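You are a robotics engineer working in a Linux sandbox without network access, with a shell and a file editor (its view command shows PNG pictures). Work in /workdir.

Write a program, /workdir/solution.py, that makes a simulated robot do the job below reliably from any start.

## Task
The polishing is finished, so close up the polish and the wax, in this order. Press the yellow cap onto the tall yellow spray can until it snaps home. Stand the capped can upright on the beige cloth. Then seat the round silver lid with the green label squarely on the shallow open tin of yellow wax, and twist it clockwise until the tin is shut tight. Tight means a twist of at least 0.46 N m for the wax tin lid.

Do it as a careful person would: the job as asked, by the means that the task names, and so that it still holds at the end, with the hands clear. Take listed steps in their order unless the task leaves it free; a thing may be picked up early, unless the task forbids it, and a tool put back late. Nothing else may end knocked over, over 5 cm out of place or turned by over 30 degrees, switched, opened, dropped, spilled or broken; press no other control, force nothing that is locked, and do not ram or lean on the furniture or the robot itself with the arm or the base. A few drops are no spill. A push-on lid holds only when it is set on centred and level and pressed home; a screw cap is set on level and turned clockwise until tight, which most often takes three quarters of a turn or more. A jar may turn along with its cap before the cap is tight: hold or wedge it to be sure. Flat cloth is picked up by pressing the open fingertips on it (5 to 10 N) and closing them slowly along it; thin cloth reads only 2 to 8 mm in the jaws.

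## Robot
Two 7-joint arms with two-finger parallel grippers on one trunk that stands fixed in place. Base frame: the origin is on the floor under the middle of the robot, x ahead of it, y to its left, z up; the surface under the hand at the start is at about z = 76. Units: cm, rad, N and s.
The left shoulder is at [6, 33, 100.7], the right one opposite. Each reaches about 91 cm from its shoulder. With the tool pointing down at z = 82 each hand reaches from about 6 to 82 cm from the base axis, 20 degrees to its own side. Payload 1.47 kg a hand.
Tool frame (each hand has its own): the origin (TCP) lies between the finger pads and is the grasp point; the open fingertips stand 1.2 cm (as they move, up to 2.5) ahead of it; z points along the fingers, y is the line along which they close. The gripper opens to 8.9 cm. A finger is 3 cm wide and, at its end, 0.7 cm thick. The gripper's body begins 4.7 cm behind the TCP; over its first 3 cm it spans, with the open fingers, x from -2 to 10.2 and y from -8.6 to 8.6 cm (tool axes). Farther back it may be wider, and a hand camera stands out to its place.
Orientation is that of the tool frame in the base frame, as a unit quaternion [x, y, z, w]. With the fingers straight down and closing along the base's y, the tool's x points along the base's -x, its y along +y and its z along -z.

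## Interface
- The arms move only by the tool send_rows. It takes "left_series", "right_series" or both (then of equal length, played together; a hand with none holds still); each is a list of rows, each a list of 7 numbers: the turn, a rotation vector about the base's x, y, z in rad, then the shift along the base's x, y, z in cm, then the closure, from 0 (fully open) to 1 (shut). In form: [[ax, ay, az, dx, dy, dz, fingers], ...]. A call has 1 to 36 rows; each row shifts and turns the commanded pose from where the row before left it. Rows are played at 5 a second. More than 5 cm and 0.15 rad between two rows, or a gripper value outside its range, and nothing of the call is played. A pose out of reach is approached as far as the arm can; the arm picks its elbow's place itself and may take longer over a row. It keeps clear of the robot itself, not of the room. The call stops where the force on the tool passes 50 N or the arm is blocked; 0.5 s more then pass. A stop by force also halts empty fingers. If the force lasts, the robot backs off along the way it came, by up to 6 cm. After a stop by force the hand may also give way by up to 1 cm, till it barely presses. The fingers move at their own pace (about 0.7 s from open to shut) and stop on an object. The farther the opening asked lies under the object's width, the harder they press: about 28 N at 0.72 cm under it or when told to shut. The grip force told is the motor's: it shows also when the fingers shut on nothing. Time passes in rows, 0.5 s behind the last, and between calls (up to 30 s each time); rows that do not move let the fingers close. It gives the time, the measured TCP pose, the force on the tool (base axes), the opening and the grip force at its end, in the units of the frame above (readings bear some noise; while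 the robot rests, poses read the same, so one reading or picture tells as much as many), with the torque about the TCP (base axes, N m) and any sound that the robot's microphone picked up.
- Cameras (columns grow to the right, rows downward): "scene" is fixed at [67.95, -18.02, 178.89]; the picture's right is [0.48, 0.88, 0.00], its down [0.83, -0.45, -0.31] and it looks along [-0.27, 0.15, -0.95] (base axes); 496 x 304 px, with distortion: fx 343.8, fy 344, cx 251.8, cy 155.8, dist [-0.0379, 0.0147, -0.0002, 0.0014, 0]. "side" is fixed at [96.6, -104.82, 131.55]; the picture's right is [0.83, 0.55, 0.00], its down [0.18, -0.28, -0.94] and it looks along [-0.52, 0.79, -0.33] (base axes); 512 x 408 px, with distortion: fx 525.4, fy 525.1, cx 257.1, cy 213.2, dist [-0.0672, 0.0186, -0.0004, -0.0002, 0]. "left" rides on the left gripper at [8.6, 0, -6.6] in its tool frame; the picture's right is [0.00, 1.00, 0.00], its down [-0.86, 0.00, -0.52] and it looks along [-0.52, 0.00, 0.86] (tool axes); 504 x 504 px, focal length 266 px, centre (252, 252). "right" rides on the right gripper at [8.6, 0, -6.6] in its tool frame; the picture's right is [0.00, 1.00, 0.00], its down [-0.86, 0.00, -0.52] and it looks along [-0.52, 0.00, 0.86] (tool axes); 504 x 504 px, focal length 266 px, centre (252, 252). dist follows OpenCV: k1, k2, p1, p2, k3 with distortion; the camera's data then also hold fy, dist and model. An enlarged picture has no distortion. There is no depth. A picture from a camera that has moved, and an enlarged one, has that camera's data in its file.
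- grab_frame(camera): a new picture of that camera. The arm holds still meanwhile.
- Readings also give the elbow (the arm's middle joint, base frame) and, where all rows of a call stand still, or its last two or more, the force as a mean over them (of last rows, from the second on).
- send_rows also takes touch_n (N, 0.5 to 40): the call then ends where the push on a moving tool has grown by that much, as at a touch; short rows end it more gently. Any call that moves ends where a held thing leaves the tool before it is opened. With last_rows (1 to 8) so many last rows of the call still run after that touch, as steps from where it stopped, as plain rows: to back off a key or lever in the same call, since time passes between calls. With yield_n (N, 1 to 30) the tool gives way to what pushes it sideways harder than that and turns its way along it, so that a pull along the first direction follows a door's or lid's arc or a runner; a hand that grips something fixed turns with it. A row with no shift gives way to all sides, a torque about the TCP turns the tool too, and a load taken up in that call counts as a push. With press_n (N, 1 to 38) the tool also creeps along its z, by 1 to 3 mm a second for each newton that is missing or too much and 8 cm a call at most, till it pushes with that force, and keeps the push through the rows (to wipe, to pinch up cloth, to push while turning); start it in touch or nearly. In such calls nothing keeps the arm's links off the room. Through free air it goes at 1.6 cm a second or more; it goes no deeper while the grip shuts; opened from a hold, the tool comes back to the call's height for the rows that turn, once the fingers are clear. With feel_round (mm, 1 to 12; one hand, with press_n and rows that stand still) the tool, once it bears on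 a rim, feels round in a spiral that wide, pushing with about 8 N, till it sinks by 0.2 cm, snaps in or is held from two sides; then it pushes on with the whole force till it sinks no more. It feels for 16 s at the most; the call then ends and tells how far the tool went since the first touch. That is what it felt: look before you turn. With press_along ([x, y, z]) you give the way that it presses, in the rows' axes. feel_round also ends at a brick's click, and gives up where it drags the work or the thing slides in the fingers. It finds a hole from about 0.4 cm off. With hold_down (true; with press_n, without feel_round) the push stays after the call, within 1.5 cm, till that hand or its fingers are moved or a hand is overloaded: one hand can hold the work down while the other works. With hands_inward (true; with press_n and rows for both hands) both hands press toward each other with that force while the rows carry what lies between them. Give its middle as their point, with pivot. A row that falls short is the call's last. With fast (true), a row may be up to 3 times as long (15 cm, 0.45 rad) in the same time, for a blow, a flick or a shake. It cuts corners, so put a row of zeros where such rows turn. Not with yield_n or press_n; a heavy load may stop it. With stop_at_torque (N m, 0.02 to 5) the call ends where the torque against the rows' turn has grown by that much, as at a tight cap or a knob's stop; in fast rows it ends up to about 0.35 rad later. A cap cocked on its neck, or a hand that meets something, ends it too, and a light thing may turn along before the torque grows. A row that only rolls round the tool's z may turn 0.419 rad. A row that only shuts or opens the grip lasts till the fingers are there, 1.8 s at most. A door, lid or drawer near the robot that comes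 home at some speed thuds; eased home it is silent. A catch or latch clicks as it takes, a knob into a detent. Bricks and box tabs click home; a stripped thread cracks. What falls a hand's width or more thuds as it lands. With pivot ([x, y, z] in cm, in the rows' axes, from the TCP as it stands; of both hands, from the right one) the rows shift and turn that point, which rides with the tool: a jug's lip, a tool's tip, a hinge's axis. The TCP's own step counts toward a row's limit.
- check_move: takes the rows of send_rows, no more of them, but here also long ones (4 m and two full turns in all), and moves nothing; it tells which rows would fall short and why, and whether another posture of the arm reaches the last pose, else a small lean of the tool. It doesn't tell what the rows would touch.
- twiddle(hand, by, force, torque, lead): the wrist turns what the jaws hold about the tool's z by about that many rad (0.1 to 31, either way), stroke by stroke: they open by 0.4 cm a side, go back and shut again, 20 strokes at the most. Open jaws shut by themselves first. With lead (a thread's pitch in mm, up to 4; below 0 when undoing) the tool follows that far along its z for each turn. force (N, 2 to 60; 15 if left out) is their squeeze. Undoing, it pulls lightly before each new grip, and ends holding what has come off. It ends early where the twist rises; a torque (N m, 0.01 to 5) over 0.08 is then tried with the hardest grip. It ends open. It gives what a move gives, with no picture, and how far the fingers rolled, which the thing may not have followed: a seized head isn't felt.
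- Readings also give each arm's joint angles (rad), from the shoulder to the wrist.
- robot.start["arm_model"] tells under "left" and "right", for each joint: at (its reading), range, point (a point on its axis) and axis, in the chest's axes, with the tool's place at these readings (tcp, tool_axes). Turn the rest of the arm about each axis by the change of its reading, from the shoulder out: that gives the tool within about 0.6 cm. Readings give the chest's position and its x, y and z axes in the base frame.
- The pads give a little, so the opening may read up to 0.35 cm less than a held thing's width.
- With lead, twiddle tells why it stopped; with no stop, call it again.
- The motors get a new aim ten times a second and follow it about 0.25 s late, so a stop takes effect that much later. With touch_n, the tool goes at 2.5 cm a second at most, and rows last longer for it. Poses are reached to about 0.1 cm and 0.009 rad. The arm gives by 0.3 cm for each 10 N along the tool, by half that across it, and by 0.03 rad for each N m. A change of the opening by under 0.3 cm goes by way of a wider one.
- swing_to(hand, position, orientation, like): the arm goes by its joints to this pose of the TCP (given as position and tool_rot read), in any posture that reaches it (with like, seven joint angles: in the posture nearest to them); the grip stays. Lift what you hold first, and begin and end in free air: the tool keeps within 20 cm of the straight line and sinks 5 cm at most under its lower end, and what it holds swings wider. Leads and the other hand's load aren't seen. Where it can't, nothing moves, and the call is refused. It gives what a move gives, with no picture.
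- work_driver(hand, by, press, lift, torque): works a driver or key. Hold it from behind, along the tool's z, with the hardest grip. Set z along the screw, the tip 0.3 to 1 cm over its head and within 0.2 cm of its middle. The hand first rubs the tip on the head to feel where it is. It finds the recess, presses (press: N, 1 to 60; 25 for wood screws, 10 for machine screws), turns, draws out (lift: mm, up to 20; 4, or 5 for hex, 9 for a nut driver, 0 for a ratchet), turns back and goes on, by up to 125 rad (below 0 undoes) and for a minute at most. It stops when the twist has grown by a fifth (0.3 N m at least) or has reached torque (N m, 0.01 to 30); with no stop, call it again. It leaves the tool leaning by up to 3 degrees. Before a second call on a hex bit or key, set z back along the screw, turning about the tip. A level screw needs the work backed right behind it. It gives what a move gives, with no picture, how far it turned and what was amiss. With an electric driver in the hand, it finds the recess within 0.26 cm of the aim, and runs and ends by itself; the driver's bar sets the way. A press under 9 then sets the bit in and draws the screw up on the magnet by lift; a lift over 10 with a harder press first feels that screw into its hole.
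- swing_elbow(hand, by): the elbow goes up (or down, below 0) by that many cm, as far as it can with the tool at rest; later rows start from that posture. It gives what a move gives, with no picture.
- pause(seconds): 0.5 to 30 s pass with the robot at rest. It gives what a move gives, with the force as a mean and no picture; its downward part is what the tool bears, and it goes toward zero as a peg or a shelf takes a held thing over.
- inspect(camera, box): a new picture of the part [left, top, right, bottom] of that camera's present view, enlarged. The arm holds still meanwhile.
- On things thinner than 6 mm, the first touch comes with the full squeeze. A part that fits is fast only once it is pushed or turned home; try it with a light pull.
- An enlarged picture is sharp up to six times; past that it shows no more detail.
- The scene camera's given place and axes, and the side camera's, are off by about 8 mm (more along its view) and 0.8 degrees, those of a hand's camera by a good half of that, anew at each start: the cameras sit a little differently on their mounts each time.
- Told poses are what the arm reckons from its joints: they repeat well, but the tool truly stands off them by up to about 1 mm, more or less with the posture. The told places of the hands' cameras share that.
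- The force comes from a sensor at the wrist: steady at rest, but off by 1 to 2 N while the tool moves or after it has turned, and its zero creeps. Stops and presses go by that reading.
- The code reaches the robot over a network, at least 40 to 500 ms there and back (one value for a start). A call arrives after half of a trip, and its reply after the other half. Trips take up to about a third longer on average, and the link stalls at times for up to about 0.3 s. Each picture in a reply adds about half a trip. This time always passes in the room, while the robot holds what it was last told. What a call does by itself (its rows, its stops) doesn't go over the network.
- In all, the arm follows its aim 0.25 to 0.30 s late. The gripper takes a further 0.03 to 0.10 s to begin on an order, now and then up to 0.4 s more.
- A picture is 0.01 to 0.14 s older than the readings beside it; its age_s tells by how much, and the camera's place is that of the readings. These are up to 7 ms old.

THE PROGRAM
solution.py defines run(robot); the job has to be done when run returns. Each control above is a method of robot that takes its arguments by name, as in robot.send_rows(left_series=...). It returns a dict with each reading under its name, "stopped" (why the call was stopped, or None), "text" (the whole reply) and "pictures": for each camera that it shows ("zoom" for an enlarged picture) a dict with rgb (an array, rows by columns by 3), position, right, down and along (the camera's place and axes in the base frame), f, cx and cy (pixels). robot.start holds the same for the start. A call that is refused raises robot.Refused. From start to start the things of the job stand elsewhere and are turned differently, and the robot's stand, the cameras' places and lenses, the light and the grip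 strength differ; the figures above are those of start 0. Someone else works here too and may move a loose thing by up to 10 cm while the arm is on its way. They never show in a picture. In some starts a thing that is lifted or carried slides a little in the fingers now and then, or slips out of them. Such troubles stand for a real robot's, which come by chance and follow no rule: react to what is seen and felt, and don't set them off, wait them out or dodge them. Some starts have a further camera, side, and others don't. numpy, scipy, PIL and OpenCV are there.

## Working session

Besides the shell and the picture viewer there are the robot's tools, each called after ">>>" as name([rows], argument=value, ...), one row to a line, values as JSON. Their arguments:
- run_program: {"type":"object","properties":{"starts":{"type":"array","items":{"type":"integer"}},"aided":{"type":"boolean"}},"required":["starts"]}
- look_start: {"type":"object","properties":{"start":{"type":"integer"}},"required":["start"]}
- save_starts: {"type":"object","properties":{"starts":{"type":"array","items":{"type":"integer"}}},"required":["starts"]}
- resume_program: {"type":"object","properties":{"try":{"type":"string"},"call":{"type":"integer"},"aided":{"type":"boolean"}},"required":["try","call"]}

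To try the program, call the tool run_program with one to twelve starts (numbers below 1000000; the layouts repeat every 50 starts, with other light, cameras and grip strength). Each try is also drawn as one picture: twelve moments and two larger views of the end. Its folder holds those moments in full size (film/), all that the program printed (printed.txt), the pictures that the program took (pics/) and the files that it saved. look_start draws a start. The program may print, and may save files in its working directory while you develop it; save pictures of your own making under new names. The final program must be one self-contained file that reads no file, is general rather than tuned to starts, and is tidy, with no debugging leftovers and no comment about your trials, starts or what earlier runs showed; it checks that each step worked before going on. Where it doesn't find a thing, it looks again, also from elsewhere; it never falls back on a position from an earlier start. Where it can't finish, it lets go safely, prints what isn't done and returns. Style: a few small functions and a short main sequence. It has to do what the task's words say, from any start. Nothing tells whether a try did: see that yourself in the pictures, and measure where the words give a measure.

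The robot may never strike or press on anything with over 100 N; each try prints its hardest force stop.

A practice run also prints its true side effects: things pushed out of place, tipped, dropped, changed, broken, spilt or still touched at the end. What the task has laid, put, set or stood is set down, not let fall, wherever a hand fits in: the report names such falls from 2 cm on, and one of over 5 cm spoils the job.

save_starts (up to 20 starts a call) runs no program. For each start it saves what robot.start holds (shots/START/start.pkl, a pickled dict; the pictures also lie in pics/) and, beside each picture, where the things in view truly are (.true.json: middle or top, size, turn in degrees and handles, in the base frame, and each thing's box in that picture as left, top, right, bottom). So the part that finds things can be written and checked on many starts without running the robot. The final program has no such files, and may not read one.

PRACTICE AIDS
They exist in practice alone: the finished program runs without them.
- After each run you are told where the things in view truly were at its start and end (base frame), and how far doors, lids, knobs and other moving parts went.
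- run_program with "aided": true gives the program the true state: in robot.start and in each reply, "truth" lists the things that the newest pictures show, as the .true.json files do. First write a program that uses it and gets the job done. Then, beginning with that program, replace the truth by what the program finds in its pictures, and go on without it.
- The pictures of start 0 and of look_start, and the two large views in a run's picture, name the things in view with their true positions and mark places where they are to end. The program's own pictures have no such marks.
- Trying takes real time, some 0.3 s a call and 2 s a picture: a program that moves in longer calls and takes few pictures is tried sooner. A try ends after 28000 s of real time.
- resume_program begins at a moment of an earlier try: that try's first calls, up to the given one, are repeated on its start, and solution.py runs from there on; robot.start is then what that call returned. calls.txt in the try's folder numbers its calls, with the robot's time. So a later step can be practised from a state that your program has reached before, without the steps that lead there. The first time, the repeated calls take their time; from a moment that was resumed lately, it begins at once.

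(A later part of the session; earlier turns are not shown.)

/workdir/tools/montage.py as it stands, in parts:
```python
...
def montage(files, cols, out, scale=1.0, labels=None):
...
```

```bash
cd /workdir && ls && ls runs && cat aided.py && cat tools/log.sh && cat tools/montage.py && nproc
```

```text
aided.py
pics
runs
shots
solution.py
start0
tools
view
002_start0
003_start0
004_start9
005_start9
006_start9
007_start9
008_start1
008_start4
009_start1
010_start0
010_start10
010_start11
010_start2
010_start3
010_start5
010_start6
010_start7
010_start8
010_start9
import pickle
import numpy as np, cv2
from scipy.spatial.transform import Rotation as Rot
np.set_printoptions(suppress=True, precision=2, linewidth=200)
BENCH = 76.0
DOWN = Rot.from_quat([0, 1, 0, 0])
NAMES = dict(can='furniture polish can', cap='lid', tin='wax tin', lid='wax tin lid', cloth='polishing cloth', block='maple test block')

def rotation(pose):
    return Rot.from_euler('ZYX', pose[3:]) * DOWN

def pose_at(xy, z, yaw, pitch=0.0):
    return np.array([xy[0], xy[1], z, yaw, pitch, 0.0])

class Hand:
    def __init__(s, robot, name):
        s.robot, s.name, s.closure = robot, name, 0.0
        s.side = 1 if name == 'left' else -1
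        s.shoulder = np.array([6, 33.0 * s.side])
        s.aim = np.zeros(6); s.read(robot.start); s.aim = s.pose.copy()
    def read(s, rep):
        n = s.name
        a = (Rot.from_quat(rep[n + '_tool_rot']) * DOWN.inv()).as_euler('ZYX')
        a[0] = (a[0] - s.side * 2.6 + np.pi) % (2 * np.pi) - np.pi + s.side * 2.6
        s.pose = np.r_[rep[n + '_position'], a]
        s.force, s.torque = np.array(rep[n + '_contact_force']), np.array(rep[n + '_wrist_torque'])
        s.width, s.q, s.g = rep[n + '_gripper_width'], np.array(rep[n + '_joint angles']), rep[n + '_grasp_force']
        extra = [l[:200].split('; the commanded')[0] for l in rep['text'].split('\n') if not l.startswith(('left_', 'right_', 'chest', 'time_s', 'left joints', 'right joints'))]
        print(n[0], rep['time_s'], s.pose, 'f', s.force, 'tz', s.torque[2], 'w', s.width, s.g, 'q', s.q, *extra)
    def rows(s, poses):
        out = []
        for p in poses:
            out.append([float(v) for v in (*(rotation(p) * rotation(s.aim).inv()).as_rotvec(), *(p - s.aim)[:3], s.closure)]); s.aim = np.array(p)
        return out
    def send(s, poses, **kw):
        rep = s.robot.send_rows(**{s.name + '_series': s.rows(poses)}, **kw); s.read(rep)
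        off = s.pose - s.aim
        if rep['stopped'] or np.abs(off[:3]).max() > 0.12 or np.abs(off[3:]).max() > 0.012: s.aim = s.pose.copy()
        return rep
    def move(s, goal, step=4.0, turn=0.14, **kw):
        d = goal - s.aim
        n = int(max(1, np.ceil(np.linalg.norm(d[:3]) / step), np.ceil(np.linalg.norm(d[3:]) / turn)))
        path = list(np.linspace(s.aim, goal, n + 1)[1:])
        while path:
            rep = s.send(path[:36], **kw); path = path[36:]
            if rep['stopped'] or 'out of reach' in rep['text']: break
        return rep
    def up(s, z, **kw):
        return s.move(np.r_[s.aim[:2], z, s.aim[3:]], **kw)
    def jaws(s, c):
        s.closure = c; return s.send([s.aim])

DATA = []
def look(H, tag, at=None, half=6.0):
    if at is None: rep = H.robot.grab_frame(camera=H.name); pic = rep['pictures'][H.name]
    else:
        q = rotation(H.pose).inv().apply(np.array(at) - H.pose[:3]) - [8.6, 0, -6.6]
        d = q @ [-0.5165, 0, 0.8563]; u = 252 + 266 * q[1] / d; v = 252 + 266 * (q @ [-0.8563, 0, -0.5165]) / d; h = 266 * half / d
        rep = H.robot.inspect(camera=H.name, box=[int(np.clip(x, 0, 504)) for x in (u - h, v - h, u + h, v + h)]); pic = rep['pictures']['zoom']
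    T = {k: o for o in rep['truth'] for k, n in NAMES.items() if o['name'] == n}
    DATA.append(dict(tag=tag, hand=H.name, pic=pic, pose=H.pose, width=H.width, truth=T))
    print('   look', tag, *[f"{k} {o['centre']} {o.get('tilt')}" for k, o in T.items() if k in tag])
    return {k: np.array(o['centre']) for k, o in T.items()}

def job(robot):
    R, L = Hand(robot, 'right'), Hand(robot, 'left')
    W = {}
    L.move(pose_at((38, 40), 112, 0)); W.update(look(L, 'over'))
    R.move(pose_at((38, -20), 112, 0)); W.update(look(R, 'over'))
    L.move(pose_at((38, 14), 112, 0)); W.update(look(L, 'over stereo'))
    L.move(pose_at((38, 19), 112, 0)); W.update(look(L, 'over stereo'))
    if np.linalg.norm(W['can'][:2] - R.shoulder) > 62:
        for yaw, z in ((3.6, 108), (2.0, 104), (0.5, 101)):
            L.move(pose_at(W['can'], z, yaw)); W.update(look(L, 'can'))
        L.move(pose_at(W['can'], 99, 0.5)); W.update(look(L, 'can'))
        L.move(pose_at(W['can'], 91.8, 0.5), step=0.5, touch_n=4); L.jaws(1); look(L, 'held can')
        g = np.mgrid[-10:6, -25:30].reshape(2, -1).T + W['block'][:2]
        ok = np.linalg.norm(g - R.shoulder, axis=1) < 61
        for k, d in (('block', 11), ('tin', 10), ('cap', 16)): ok &= np.linalg.norm(g - W[k][:2], axis=1) > d
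        g = g[ok]; spot = g[np.argmin(np.linalg.norm(g - W['can'][:2], axis=1))]
        near = np.linalg.norm(np.linspace(spot, W['can'][:2]) - W['block'][:2], axis=1).min() < 10
        z = 91.8 + (11 if near else 4.5)
        L.up(z, step=1.5); L.move(pose_at(spot, z, 0.5), step=2); look(L, 'held can')
        L.up(94, step=1.5); L.up(90, step=0.3, touch_n=5); L.jaws(0); L.up(102, step=2); W.update(look(L, 'can'))
    L.move(pose_at((32, 45), 108, 0.8))
    for yaw, z, off in ((0, 108, (0, 0)), (-1.5, 99, (4, 8)), (-3.1, 108, (0, 0)), (-4.6, 99, (4, -8)), (-3.1, 99, (-6, 0))):
        p = pose_at(W['tin'], z, yaw); p[:3] -= rotation(p).apply([*off, 0])
        R.move(p); W.update(look(R, 'calib tin')); look(R, 'calibzoom tin', W['tin'] + [0, 0, 1])
    R.move(pose_at(W['can'], 102, -2.5)); W.update(look(R, 'can'))
    R.move(pose_at(W['cloth'], 102, -1.5)); W.update(look(R, 'cloth'))
    R.move(pose_at(W['cap'], 99, -1.0)); W.update(look(R, 'cap'))
    R.move(pose_at(W['cap'], 87, -1.0)); W.update(look(R, 'cap'))
    R.move(pose_at(W['cap'], 84, -1.0)); W.update(look(R, 'cap'))
    R.move(pose_at(W['cap'], 78.8, -1.0), step=0.5, touch_n=4); R.jaws(1); look(R, 'held cap')
    R.up(100, step=2); look(R, 'held cap')
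    R.move(pose_at(W['can'], 100, -1.0), step=2); W.update(look(R, 'held cap over can'))
    if R.width < 5: return lost(R)
    R.move(R.aim + np.r_[(W['can'] - W['cap'])[:2], 0, 0, 0, 0]); look(R, 'held cap over can')
    R.up(93, step=0.3, touch_n=4); R.send([R.aim] * 10, press_n=22); look(R, 'held capped can cap')
    z0 = R.pose[2]; R.up(z0 + 3, step=1); look(R, 'held capped can cap')
    spot = W['cloth'][:2] + [(0, 0), (4, -2), (4, 0), (0, 3), (2, 3), (5, 1)][int(abs(W['tin'][0] * 10)) % 6]; print('CLOTH', spot - W['cloth'][:2])
    near = np.linalg.norm(np.linspace(spot, W['can'][:2]) - W['block'][:2], axis=1).min() < 10
    z = z0 + (10.5 if near else 7)
    R.up(z, step=1.5); R.move(pose_at(spot, z, -1.0), step=2); W.update(look(R, 'held capped can over cloth'))
    if R.width < 5: return lost(R)
    R.up(z0 + 3, step=1.5); R.up(z0 - 2, step=0.3, touch_n=8); R.jaws(0); R.up(104, step=2); W.update(look(R, 'capped can cap on cloth'))
    R.move(pose_at(W['lid'], 102, -1.0)); W.update(look(R, 'lid'))
    d = W['block'] - W['tin']; yaw = -((-np.arctan2(d[1], d[0])) % np.pi) if np.linalg.norm(d[:2]) <= 12.5 else -1.0
    R.move(pose_at(W['lid'], 90, yaw)); W.update(look(R, 'lid'))
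    R.move(pose_at(W['lid'], 86.5, yaw)); W.update(look(R, 'lid'))
    R.move(pose_at(W['lid'], 86, yaw))
    R.up(83.7, step=0.3, touch_n=3); look(R, 'at lid'); R.jaws(1); look(R, 'held lid')
    R.up(87, step=1)
    p = pose_at(W['tin'], 87, yaw); R.move(p, step=2); W.update(look(R, 'held lid over tin'))
    if R.width < 8: return lost(R)
    R.move(R.aim + np.r_[(W['tin'] - W['lid'])[:2], 0, 0, 0, 0]); R.up(83, step=1); W.update(look(R, 'held lid over tin'))
    R.move(R.aim + np.r_[(W['tin'] - W['lid'])[:2], -1, 0, 0, 0])
    R.up(77, step=0.2, touch_n=3); look(R, 'held lid on tin')
    R.send([R.aim] * 5, press_n=7)
    R.move(R.aim - [0, 0, 0, 2.6 if np.linalg.norm(d[:2]) > 12.5 and yaw > -2.6 else 0.5, 0, 0], turn=0.1, press_n=7); R.jaws(0); R.up(90, step=2)
    W.update(look(R, 'lid on tin'))
    c = np.r_[W['lid'][:2], 78.7]
    R.jaws(1); L.jaws(1)
    def tip(H, a, z, r=3.7):
        phi = H.side * np.pi / 2 + a
        p = pose_at(c[:2] + r * np.array([np.cos(phi), np.sin(phi)]), z, H.side * 1.5 * np.pi + a, -0.34)
        p[:3] -= rotation(p).apply([1.4, 0, 2.5]); return p
    def both(path, **kw):
        rep = robot.send_rows(**{H.name + '_series': H.rows([tip(H, *p) for p in path]) for H in (R, L)}, **kw)
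        R.read(rep); L.read(rep)
        T = {o['name']: o for o in rep['truth']}
        tz = sum(np.cross(H.pose[:3] - c, H.force)[2] / 100 + H.torque[2] for H in (R, L))
        if 'wax tin' in T: print('   TZ', round(tz, 2), 'tin', T['wax tin']['yaw'], 'lid', T['wax tin lid']['yaw'], T['wax tin lid']['foot_top_z'])
        return tz
    R.up(101); R.move(tip(R, 0.35, 99, 9)); L.move(tip(L, 0.35, 99, 9))
    both(np.linspace((0.35, 99, 9), (0.35, 84, 9), 6)); both(np.linspace((0.35, 84, 9), (0.35, 84, 3.7), 4))
    both(np.linspace((0.35, 84), (0.35, 79.6), 5))
    P = dict(press_n=28, press_along=[0, 0, -1])
    for stroke in range(1):
        zero = both([(0.35, 79.2)] * 3); look(R, 'lean lid on tin')
        both([(0.35, 79.2)] * 10, **P)
        for a in np.arange(0.35, -0.34, -0.1):
            t = both([(a - 0.05, 79.2)] + [(a - 0.1, 79.2)] * 3, **P) - zero
            if t > 0.68: break
        both(np.linspace((a - 0.1, 79.5), (a - 0.1, 83), 8))
        for H in (R, L): H.aim = H.pose.copy()
    both(np.linspace((a - 0.1, 82, 3.7), (a - 0.1, 85, 6), 4)); look(R, 'lean lid on tin')
    both(np.linspace((a - 0.1, 86, 6), (a - 0.1, 100, 9), 6))
    look(R, 'end lid tin can cap')
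    print('DONE', stroke, t)

def lost(H):
    H.jaws(0); H.up(104); look(H, 'lost can cap lid tin'); print('LOST')

def run(robot):
    try: job(robot)
    finally: pickle.dump(DATA, open('data.pkl', 'wb'))
    print(' ' * 3000)
#!/bin/bash
sed -e 's/ q \[[^]]*\]//' -e 's/  */ /g' -e 's/(.* hand): the force on the tool changed by as much as was asked/touch/' $1/printed.txt | cut -c1-${2:-200} | grep -v '^ *$'
import sys, cv2, numpy as np
def montage(files, cols, out, scale=1.0, labels=None):
    ims=[cv2.imread(f) if isinstance(f,str) else f for f in files]
    ims=[cv2.resize(i,None,fx=scale,fy=scale,interpolation=cv2.INTER_AREA if scale<1 else cv2.INTER_CUBIC) for i in ims]
    h=max(i.shape[0] for i in ims); w=max(i.shape[1] for i in ims)
    rows=(len(ims)+cols-1)//cols
    M=np.zeros((rows*h,cols*w,3),np.uint8)
    for k,i in enumerate(ims):
        i=i.copy()
        if labels: cv2.putText(i,str(labels[k]),(4,14),0,0.5,(0,255,0),1)
        M[k//cols*h:k//cols*h+i.shape[0],k%cols*w:k%cols*w+i.shape[1]]=i
    cv2.imwrite(out,M)
if __name__=='__main__':
    montage(sys.argv[4:],int(sys.argv[1]),sys.argv[3],float(sys.argv[2]),[f[-28:] for f in sys.argv[4:]])
2
```

```bash
cd /workdir && cat > tools/show.py <<'E'
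import sys,pickle,cv2
sys.path.insert(0,'tools')
from montage import montage
run,out,scale,cols=sys.argv[1],sys.argv[2],float(sys.argv[3]),int(sys.argv[4])
D=pickle.load(open(f'runs/{run}/data.pkl','rb'))
idx=[int(i) for i in sys.argv[5:]] or range(len(D))
montage([cv2.resize(D[i]['pic']['rgb'][...,::-1].copy(),(504,504)) for i in idx],cols,out,scale,[f"{i} {D[i]['tag']}" for i in idx])
E
python3 tools/show.py 010_start9 view/a.png 0.5 7; python3 -c "
import pickle
D=pickle.load(open('runs/010_start9/data.pkl','rb'))
for i,d in enumerate(D): print(i,d['tag'],d['hand'],d['pose'].round(1),d['pic']['rgb'].shape)
print({k:v for k,v in D[0]['pic'].items() if k!='rgb'})
"
```

```text
0 over left [ 38.  40. 112.  -0.  -0.  -0.] (504, 504, 3)
1 over right [ 38. -20. 112.  -0.   0.   0.] (504, 504, 3)
2 over stereo left [ 38.  14. 112.   0.   0.   0.] (504, 504, 3)
3 over stereo left [ 38.  19. 112.  -0.  -0.  -0.] (504, 504, 3)
4 can left [ 36.7  26.6 108.1   3.6  -0.    0. ] (504, 504, 3)
5 can left [ 36.7  26.6 104.2   2.    0.   -0. ] (504, 504, 3)
6 can left [ 36.8  26.4 101.    0.5   0.    0. ] (504, 504, 3)
7 can left [36.8 26.4 99.   0.5  0.   0. ] (504, 504, 3)
8 held can left [36.8 26.5 91.7  0.5  0.   0. ] (504, 504, 3)
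9 held can left [36.  19.9 96.2  0.5 -0.  -0. ] (504, 504, 3)
10 can left [ 36.   20.  102.    0.5  -0.   -0. ] (504, 504, 3)
11 calib tin right [ 37.   -6.7 108.   -0.   -0.   -0. ] (504, 504, 3)
12 calibzoom tin right [ 37.   -6.7 108.   -0.   -0.   -0. ] (504, 504, 3)
13 calib tin right [ 29.3 -11.2  99.   -1.5   0.    0. ] (504, 504, 3)
14 calibzoom tin right [ 29.3 -11.2  99.   -1.5   0.    0. ] (504, 504, 3)
15 calib tin right [ 37.   -6.7 108.   -3.1  -0.   -0. ] (504, 504, 3)
16 calibzoom tin right [ 37.   -6.7 108.   -3.1  -0.   -0. ] (504, 504, 3)
17 calib tin right [28.6 -3.7 98.9 -4.6  0.   0. ] (504, 504, 3)
18 calibzoom tin right [28.6 -3.7 98.9 -4.6  0.   0. ] (504, 504, 3)
19 calib tin right [43.1 -6.5 98.9 -3.1 -0.  -0. ] (504, 504, 3)
20 calibzoom tin right [43.1 -6.5 98.9 -3.1 -0.  -0. ] (504, 504, 3)
21 can right [ 36.1  20.  102.   -2.5   0.    0. ] (504, 504, 3)
22 cloth right [ 61.7 -27.  102.   -1.5  -0.   -0. ] (504, 504, 3)
23 cap right [ 41.1 -20.   98.9  -1.   -0.    0. ] (504, 504, 3)
24 cap right [ 41. -20.  87.  -1.   0.  -0.] (504, 504, 3)
25 cap right [ 41.1 -19.9  84.   -1.    0.   -0. ] (504, 504, 3)
26 held cap right [ 41.1 -20.   78.8  -1.   -0.   -0. ] (504, 504, 3)
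27 held cap right [ 41. -20. 100.  -1.   0.  -0.] (504, 504, 3)
28 held cap over can right [ 36.   19.9 100.   -1.    0.    0. ] (504, 504, 3)
29 held cap over can right [ 36.1  20.  100.   -1.   -0.   -0. ] (504, 504, 3)
30 held capped can cap right [36.1 20.2 95.  -1.   0.   0. ] (504, 504, 3)
31 held capped can cap right [36.  20.  96.5 -1.   0.  -0. ] (504, 504, 3)
32 held capped can over cloth right [ 63.6 -23.9 105.5  -1.   -0.    0. ] (504, 504, 3)
33 capped can cap on cloth right [ 63.6 -23.9 104.   -1.   -0.    0. ] (504, 504, 3)
34 lid right [ 45.    7.9 102.   -1.   -0.    0. ] (504, 504, 3)
35 lid right [45.1  7.9 90.  -1.   0.   0. ] (504, 504, 3)
36 lid right [45.   7.9 86.5 -1.  -0.   0. ] (504, 504, 3)
37 at lid right [45.   8.  83.7 -1.   0.   0. ] (504, 504, 3)
38 held lid right [45.   8.  83.7 -1.   0.   0. ] (504, 504, 3)
39 held lid over tin right [37.  -6.8 87.  -1.   0.   0. ] (504, 504, 3)
40 held lid over tin right [36.9 -6.8 83.  -1.   0.   0. ] (504, 504, 3)
41 held lid on tin right [37.1 -6.8 78.9 -1.  -0.   0. ] (504, 504, 3)
42 lid on tin right [37.  -6.8 89.7 -3.6  0.   0. ] (504, 504, 3)
43 lean lid on tin right [38.3 -9.7 82.  -4.4 -0.3  0. ] (504, 504, 3)
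44 lean lid on tin right [ 35.3 -11.9  87.8  -5.1  -0.3   0. ] (504, 504, 3)
45 end lid tin can cap right [ 34.2 -14.6 102.8  -5.1  -0.3   0. ] (504, 504, 3)
{'position': array([ 29.33,  40.16, 118.62]), 'right': array([ 5.0e-04,  1.0e+00, -2.9e-03]), 'down': array([0.8566, 0.0011, 0.516 ]), 'along': array([ 0.516 , -0.0027, -0.8566]), 'f': 266.1, 'cx': 252.0, 'cy': 252.0, 'age_s': 0.043}
```

View /workdir/view/a.png

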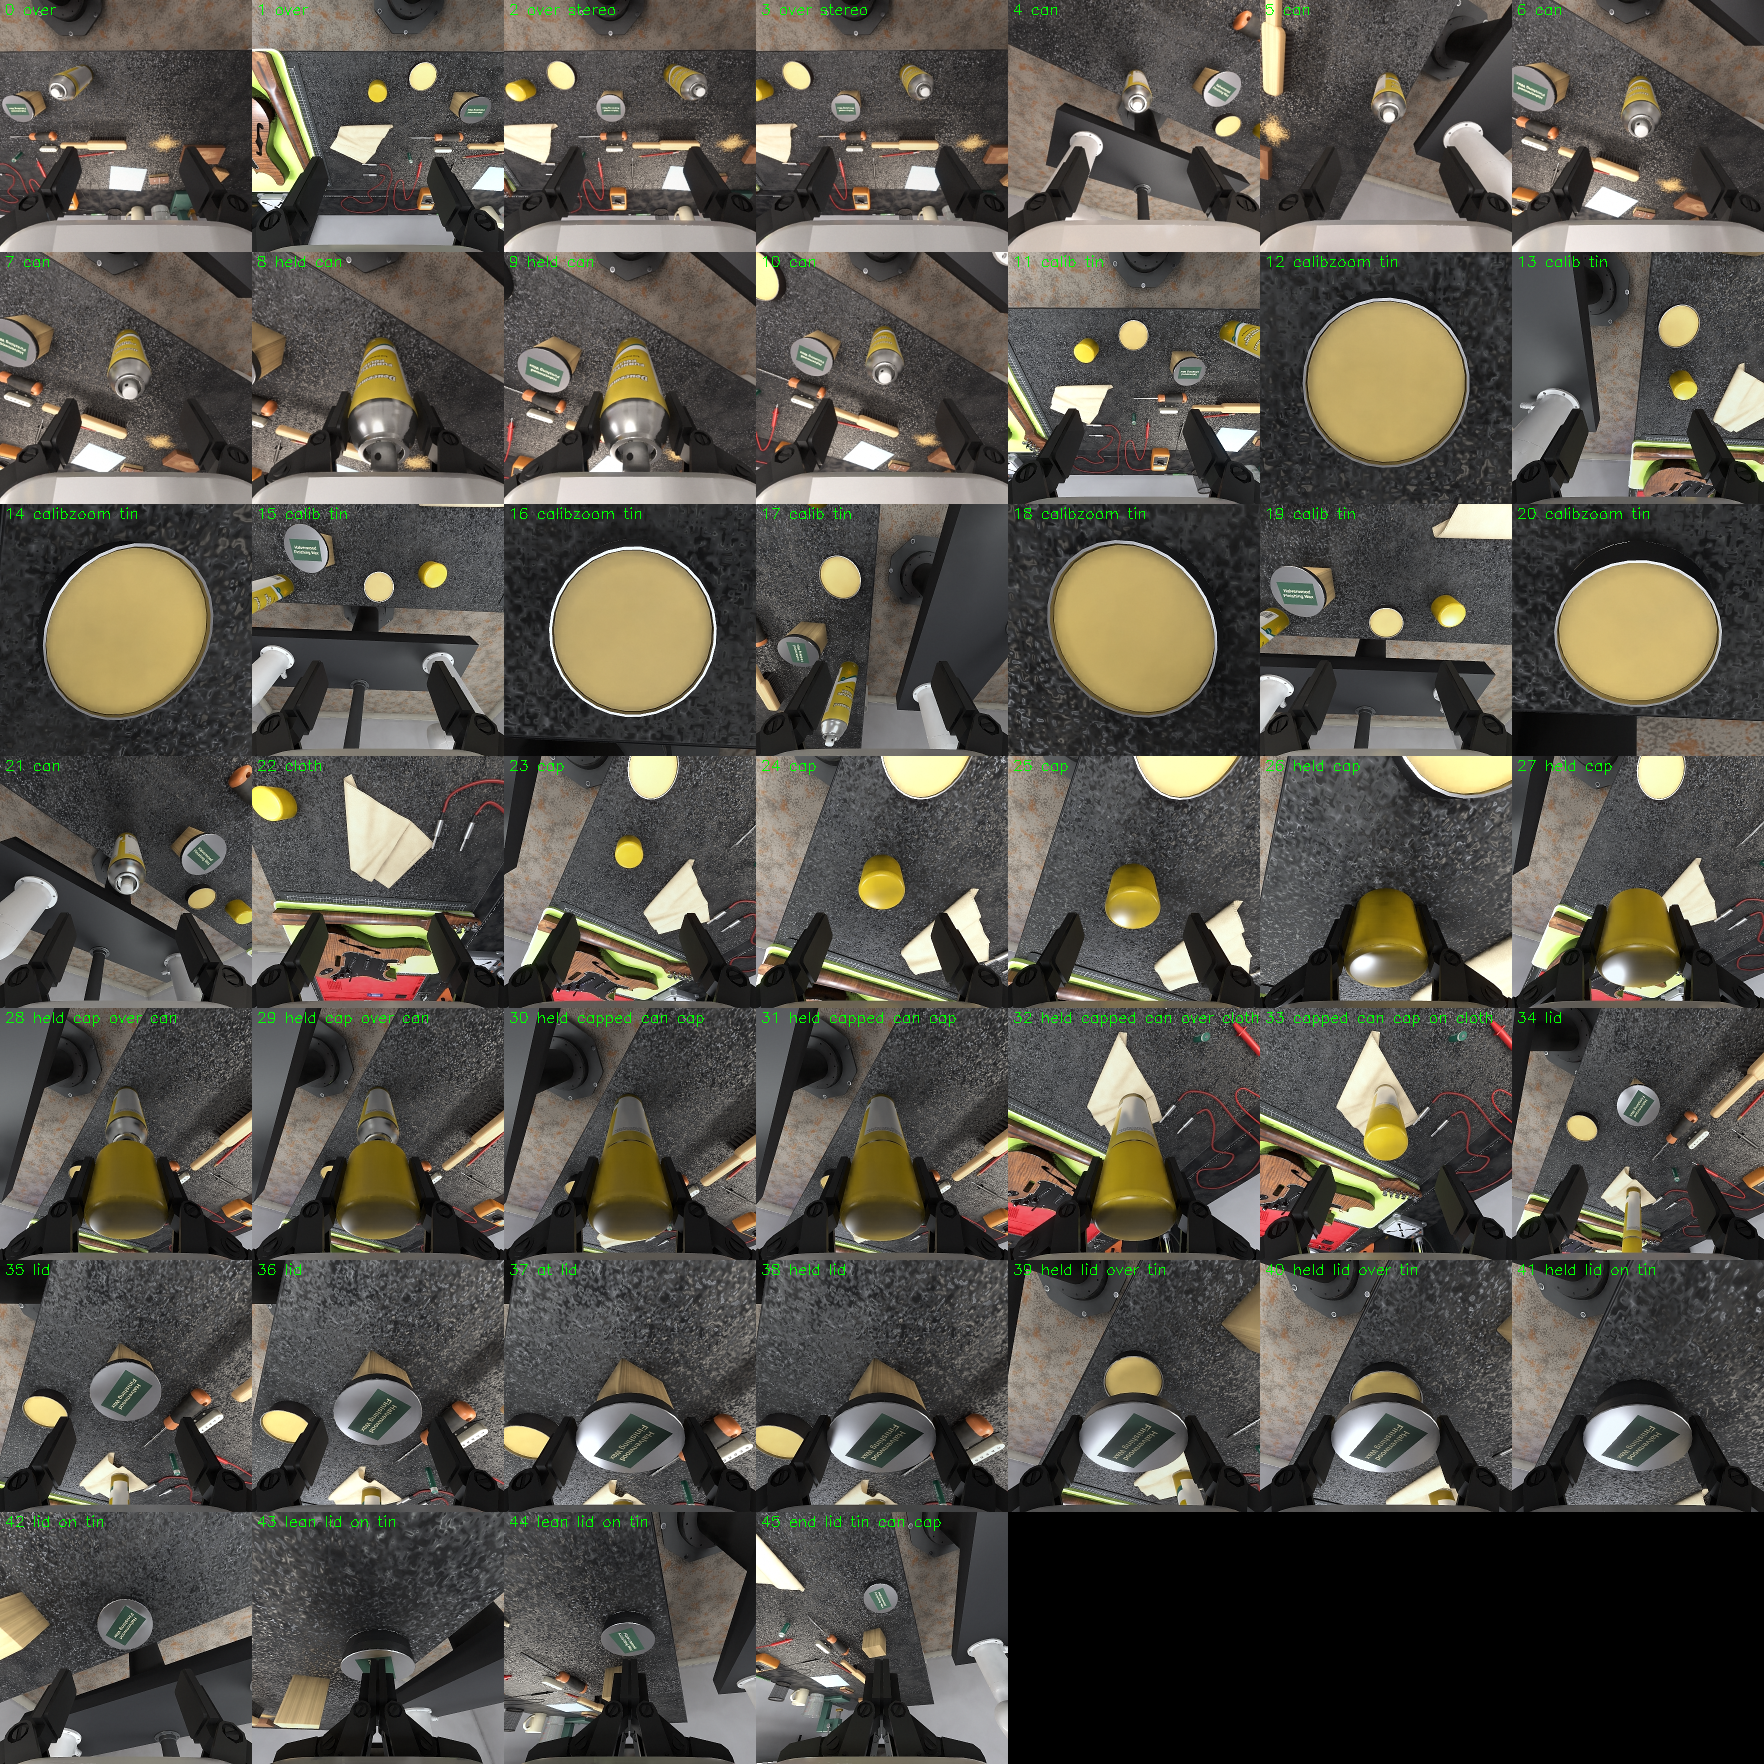

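```bash
cd /workdir && cat > tools/data.py <<'E'
import pickle,glob,re,numpy as np
np.set_printoptions(suppress=True, precision=2, linewidth=200)
def load(pattern='runs/010_*'):
    out={}
    for d in sorted(glob.glob(pattern),key=lambda s:int(re.search(r'start(\d+)',s).group(1))):
        try: out[d.split('/')[-1]]=pickle.load(open(d+'/data.pkl','rb'))
        except FileNotFoundError: pass
    return out
E
python3 -c "
import sys; sys.path.insert(0,'tools')
from data import *; from montage import montage
A=load()
ims=[];lab=[]
for k,D in A.items():
    for i in (0,1,2): ims.append(D[i]['pic']['rgb'][:430,:,::-1].copy()); lab.append(k)
montage(ims,6,'view/a.png',0.6,lab)
"
```

```text
(no output)
```

View /workdir/view/a.png

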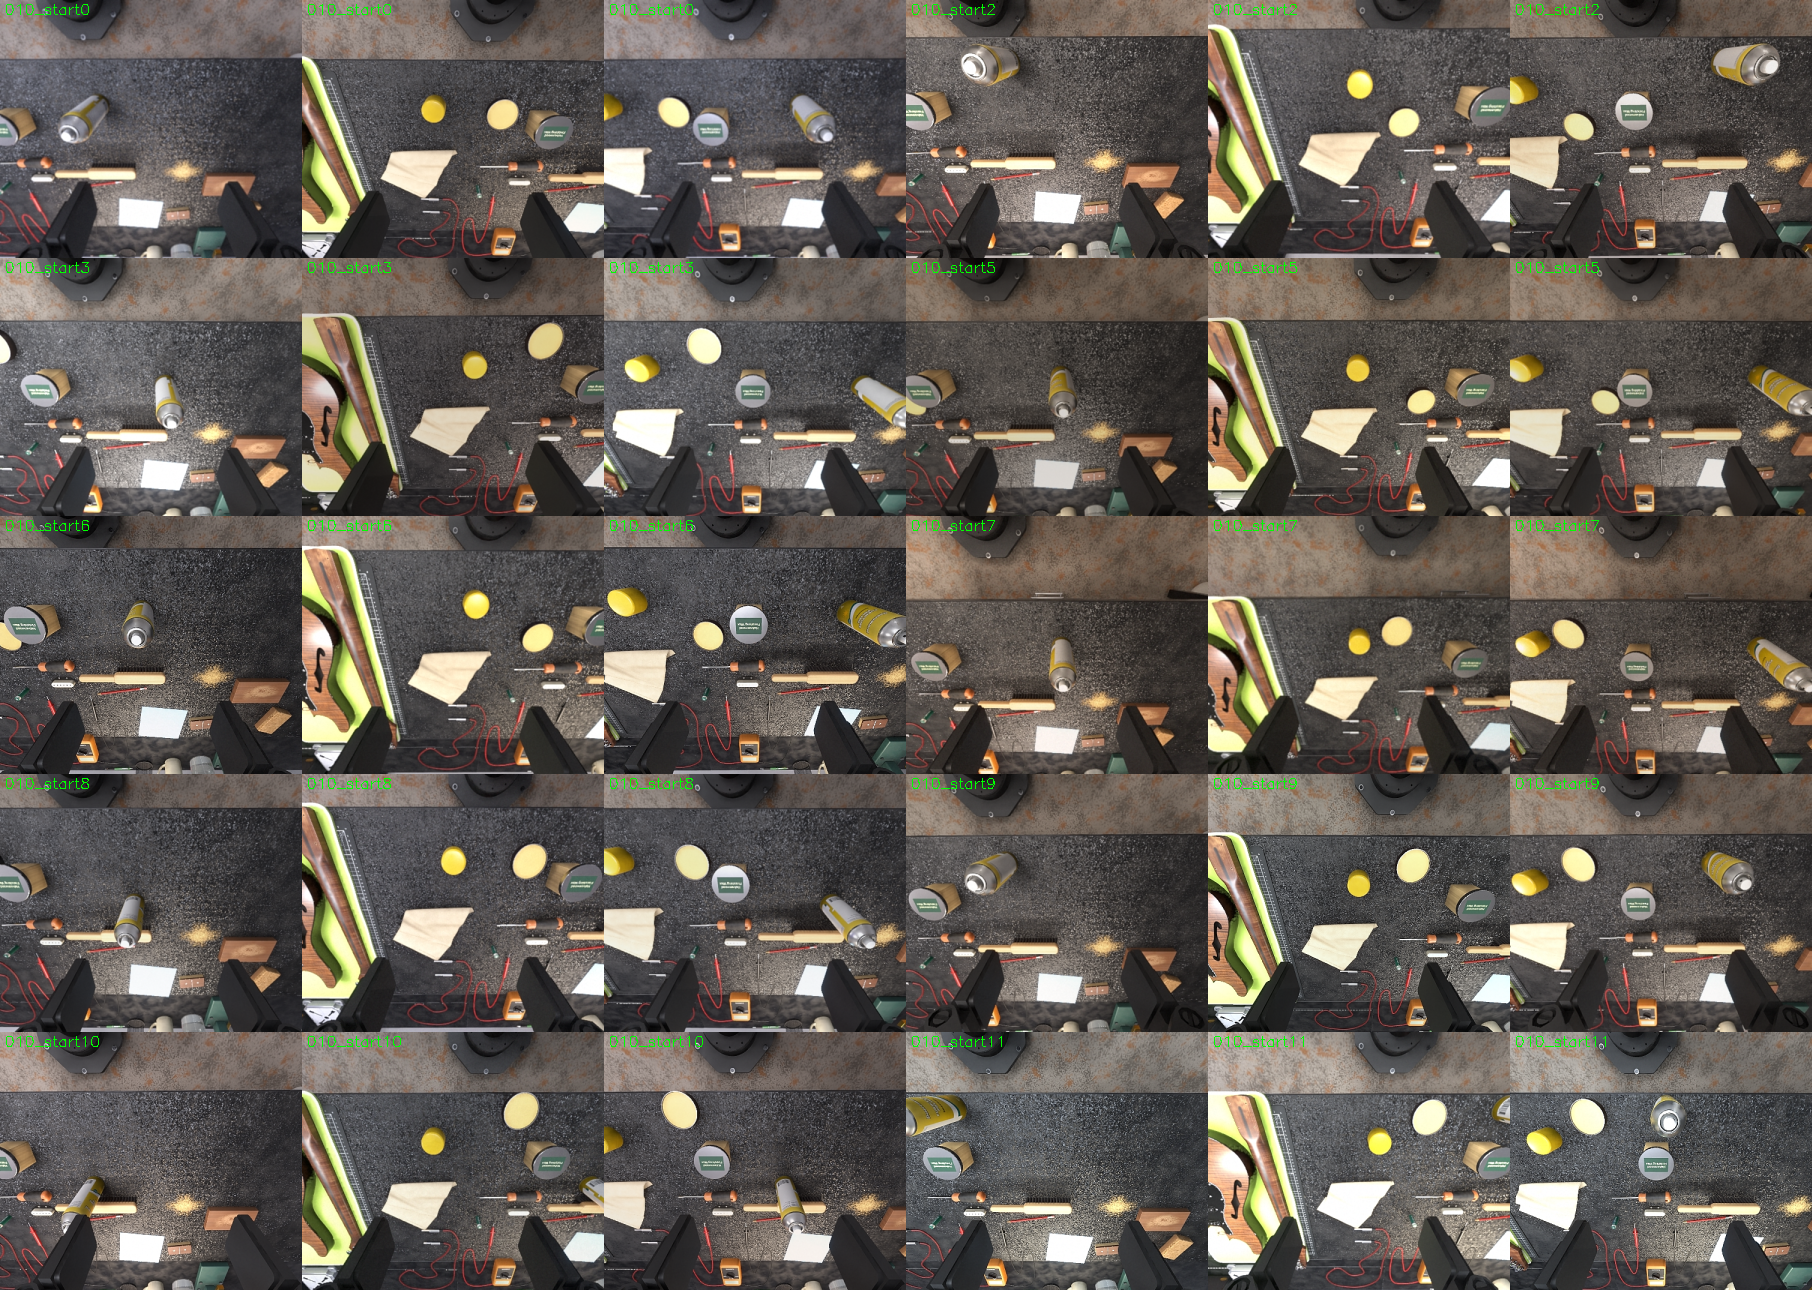

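```bash
cd /workdir && for s in 5 2; do echo == $s; bash tools/log.sh runs/010_start$s 190 | grep -n -A14 'look held cap over can' | head -18; done; python3 -c "
import sys; sys.path.insert(0,'tools')
from data import *; from montage import montage
A=load()
print(A['010_start0'][0]['truth']['can'])
ims=[];lab=[]
for k,D in A.items():
    c=[d for d in D if d['tag']=='can']
    for d in (c[-1],):
        ims.append(d['pic']['rgb'][130:320,170:340,::-1].copy()); lab.append(k)
montage(ims,5,'view/a.png',2,lab)
"
```

```text
== 5
62: look held cap over can can [36.0, 20.0, 85.7] 0 cap [35.9, 19.9, 100.5] 0
63-r 78.9 [36.02 20.04 99.93 -1. -0. 0. ] f [-0.2 0.1 0.4] tz -0.01 w 5.59 27.8
64: look held cap over can can [36.0, 20.0, 85.7] 0 cap [36.1, 20.0, 100.5] 0
65-r 83.8 [36.01 20.05 94.5 -1. -0. 0. ] f [-0.2 -0.5 0.4] tz 0.01 w 5.59 28.0 stopped in row 21 touch
66-r 86.4 [36.06 20.18 94.49 -1. 0. -0. ] f [-3.2 -5.3 21.3] tz 0.04 w 5.59 27.4
67- look held capped can cap can [36.1, 20.1, 85.8] 0 cap [36.1, 20.2, 95.1] 1
68-r 87.9 [36.02 20.04 95.84 -1. 0. -0. ] f [0.3 0. 0.1] tz 0.0 w 5.59 27.7
69- look held capped can cap can [36.0, 20.0, 85.7] 0 cap [36.1, 20.0, 96.4] 1
70-CLOTH [4. 0.]
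71-r 90.0 [ 36.01 20.05 104.99 -1. -0.01 -0. ] f [ 0.1 0.1 -0.4] tz 0.0 w 5.59 27.9
72-r 96.2 [ 65.71 -26.98 105.06 -1.01 -0. 0. ] f [0.2 0.1 0.2] tz -0.01 w 5.57 27.0
73- look held capped can over cloth can [36.0, 20.0, 85.7] 0 cloth [61.6, -27.0, 76.8] None cap [65.7, -27.1, 106.3] 0
74-r 97.9 [ 65.7 -26.95 97.55 -1.01 -0. 0. ] f [0.1 0.1 0.2] tz 0.0 w 5.57 26.8
75-r 101.9 [ 65.68 -27. 92.57 -1.01 -0. -0. ] f [ 0. -0.1 -0.4] tz 0.0 w 5.57 26.8
76-r 103.2 [ 65.68 -27. 92.57 -1.01 -0. -0. ] f [-0.1 0. -0.1] tz 0.0 w 8.88 0.0 heard: thud
77-r 105.0 [ 65.65 -27.08 104.11 -1.01 -0. -0. ] f [-0.2 0. -0.4] tz 0.01 w 8.88 0.0
78- look capped can cap on cloth can [36.0, 20.0, 85.7] 0 cloth [61.4, -26.8, 76.5] None cap [65.4, -26.6, 79.1] 9
== 2
62: look held cap over can can [30.6, 28.2, 85.7] 0 cap [30.6, 28.3, 99.9] 1
63-r 83.8 [ 30.59 28.12 100.1 -1. -0. -0. ] f [-0.1 0.1 0. ] tz -0.01 w 5.6 20.5 stops so far: 1, the hardest at 63 N
64: look held cap over can can [30.6, 28.2, 85.7] 0 cap [30.6, 28.2, 99.9] 1
65-r 88.4 [30.63 28.2 95.32 -1. -0. -0. ] f [-0.2 -0.8 0.7] tz 0.01 w 5.6 20.5 stops so far: 1, the hardest at 63 N stopped in row 19 touch
66-r 91.1 [30.59 28.3 94.47 -1. 0.01 0.01] f [-1.9 -4.6 20.5] tz 0.03 w 5.6 21.0 heard: snap stops so far: 1, the hardest at 63 N
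67- look held capped can cap can [30.6, 28.2, 85.8] 0 cap [30.6, 28.3, 95.0] 0
68-r 92.6 [30.58 28.15 95.75 -1. -0.01 -0. ] f [ 0.1 0.2 -0.1] tz -0.01 w 5.6 20.6 heard: pop stops so far: 1, the hardest at 63 N
69- look held capped can cap can [30.6, 28.1, 85.7] 0 cap [30.6, 28.1, 96.2] 1
70-CLOTH [4. 0.]
71-r 95.4 [ 30.52 27.97 104.94 -1. 0. 0. ] f [-0.2 -0.4 -0.1] tz 0.0 w 5.6 20.9 stops so far: 1, the hardest at 63 N
72-r 102.5 [ 60.71 -26.87 105.01 -1. -0. 0. ] f [ 0.5 -0.6 -0.4] tz -0.01 w 5.6 20.5 stops so far: 1, the hardest at 63 N
73- look held capped can over cloth can [30.6, 28.1, 85.7] 0 cloth [56.6, -27.0, 76.8] None cap [60.7, -26.9, 105.5] 0
74-r 104.6 [ 60.69 -26.88 97.41 -1. -0. 0. ] f [ 0.1 -0.4 -0.2] tz 0.0 w 5.6 20.7 stops so far: 1, the hardest at 63 N
75-r 108.8 [ 60.68 -26.83 92.47 -1. -0. 0. ] f [0.3 0.1 0. ] tz -0.01 w 5.6 20.1 stops so far: 1, the hardest at 63 N
76-r 110.1 [ 60.68 -26.83 92.49 -1. -0. 0. ] f [ 0.3 -0.1 0. ] tz -0.01 w 8.88 0.0 heard: thud stops so far: 1, the hardest at 63 N
77-r 112.0 [ 60.69 -26.88 103.96 -1. -0. 0. ] f [ 0.3 -0.1 0. ] tz 0.0 w 8.88 0.0 stops so far: 1, the hardest at 63 N
78- look capped can cap on cloth can [30.6, 28.1, 85.7] 0 cloth [56.4, -26.8, 76.5] None cap [60.1, -26.5, 79.0] 5
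{'name': 'furniture polish can', 'centre': [41.1, 25.5, 85.7], 'size': [5.7, 5.7, 19.5], 'yaw': 59.0, 'tilt': 0, 'foot_top_z': [76.0, 95.5]}
```

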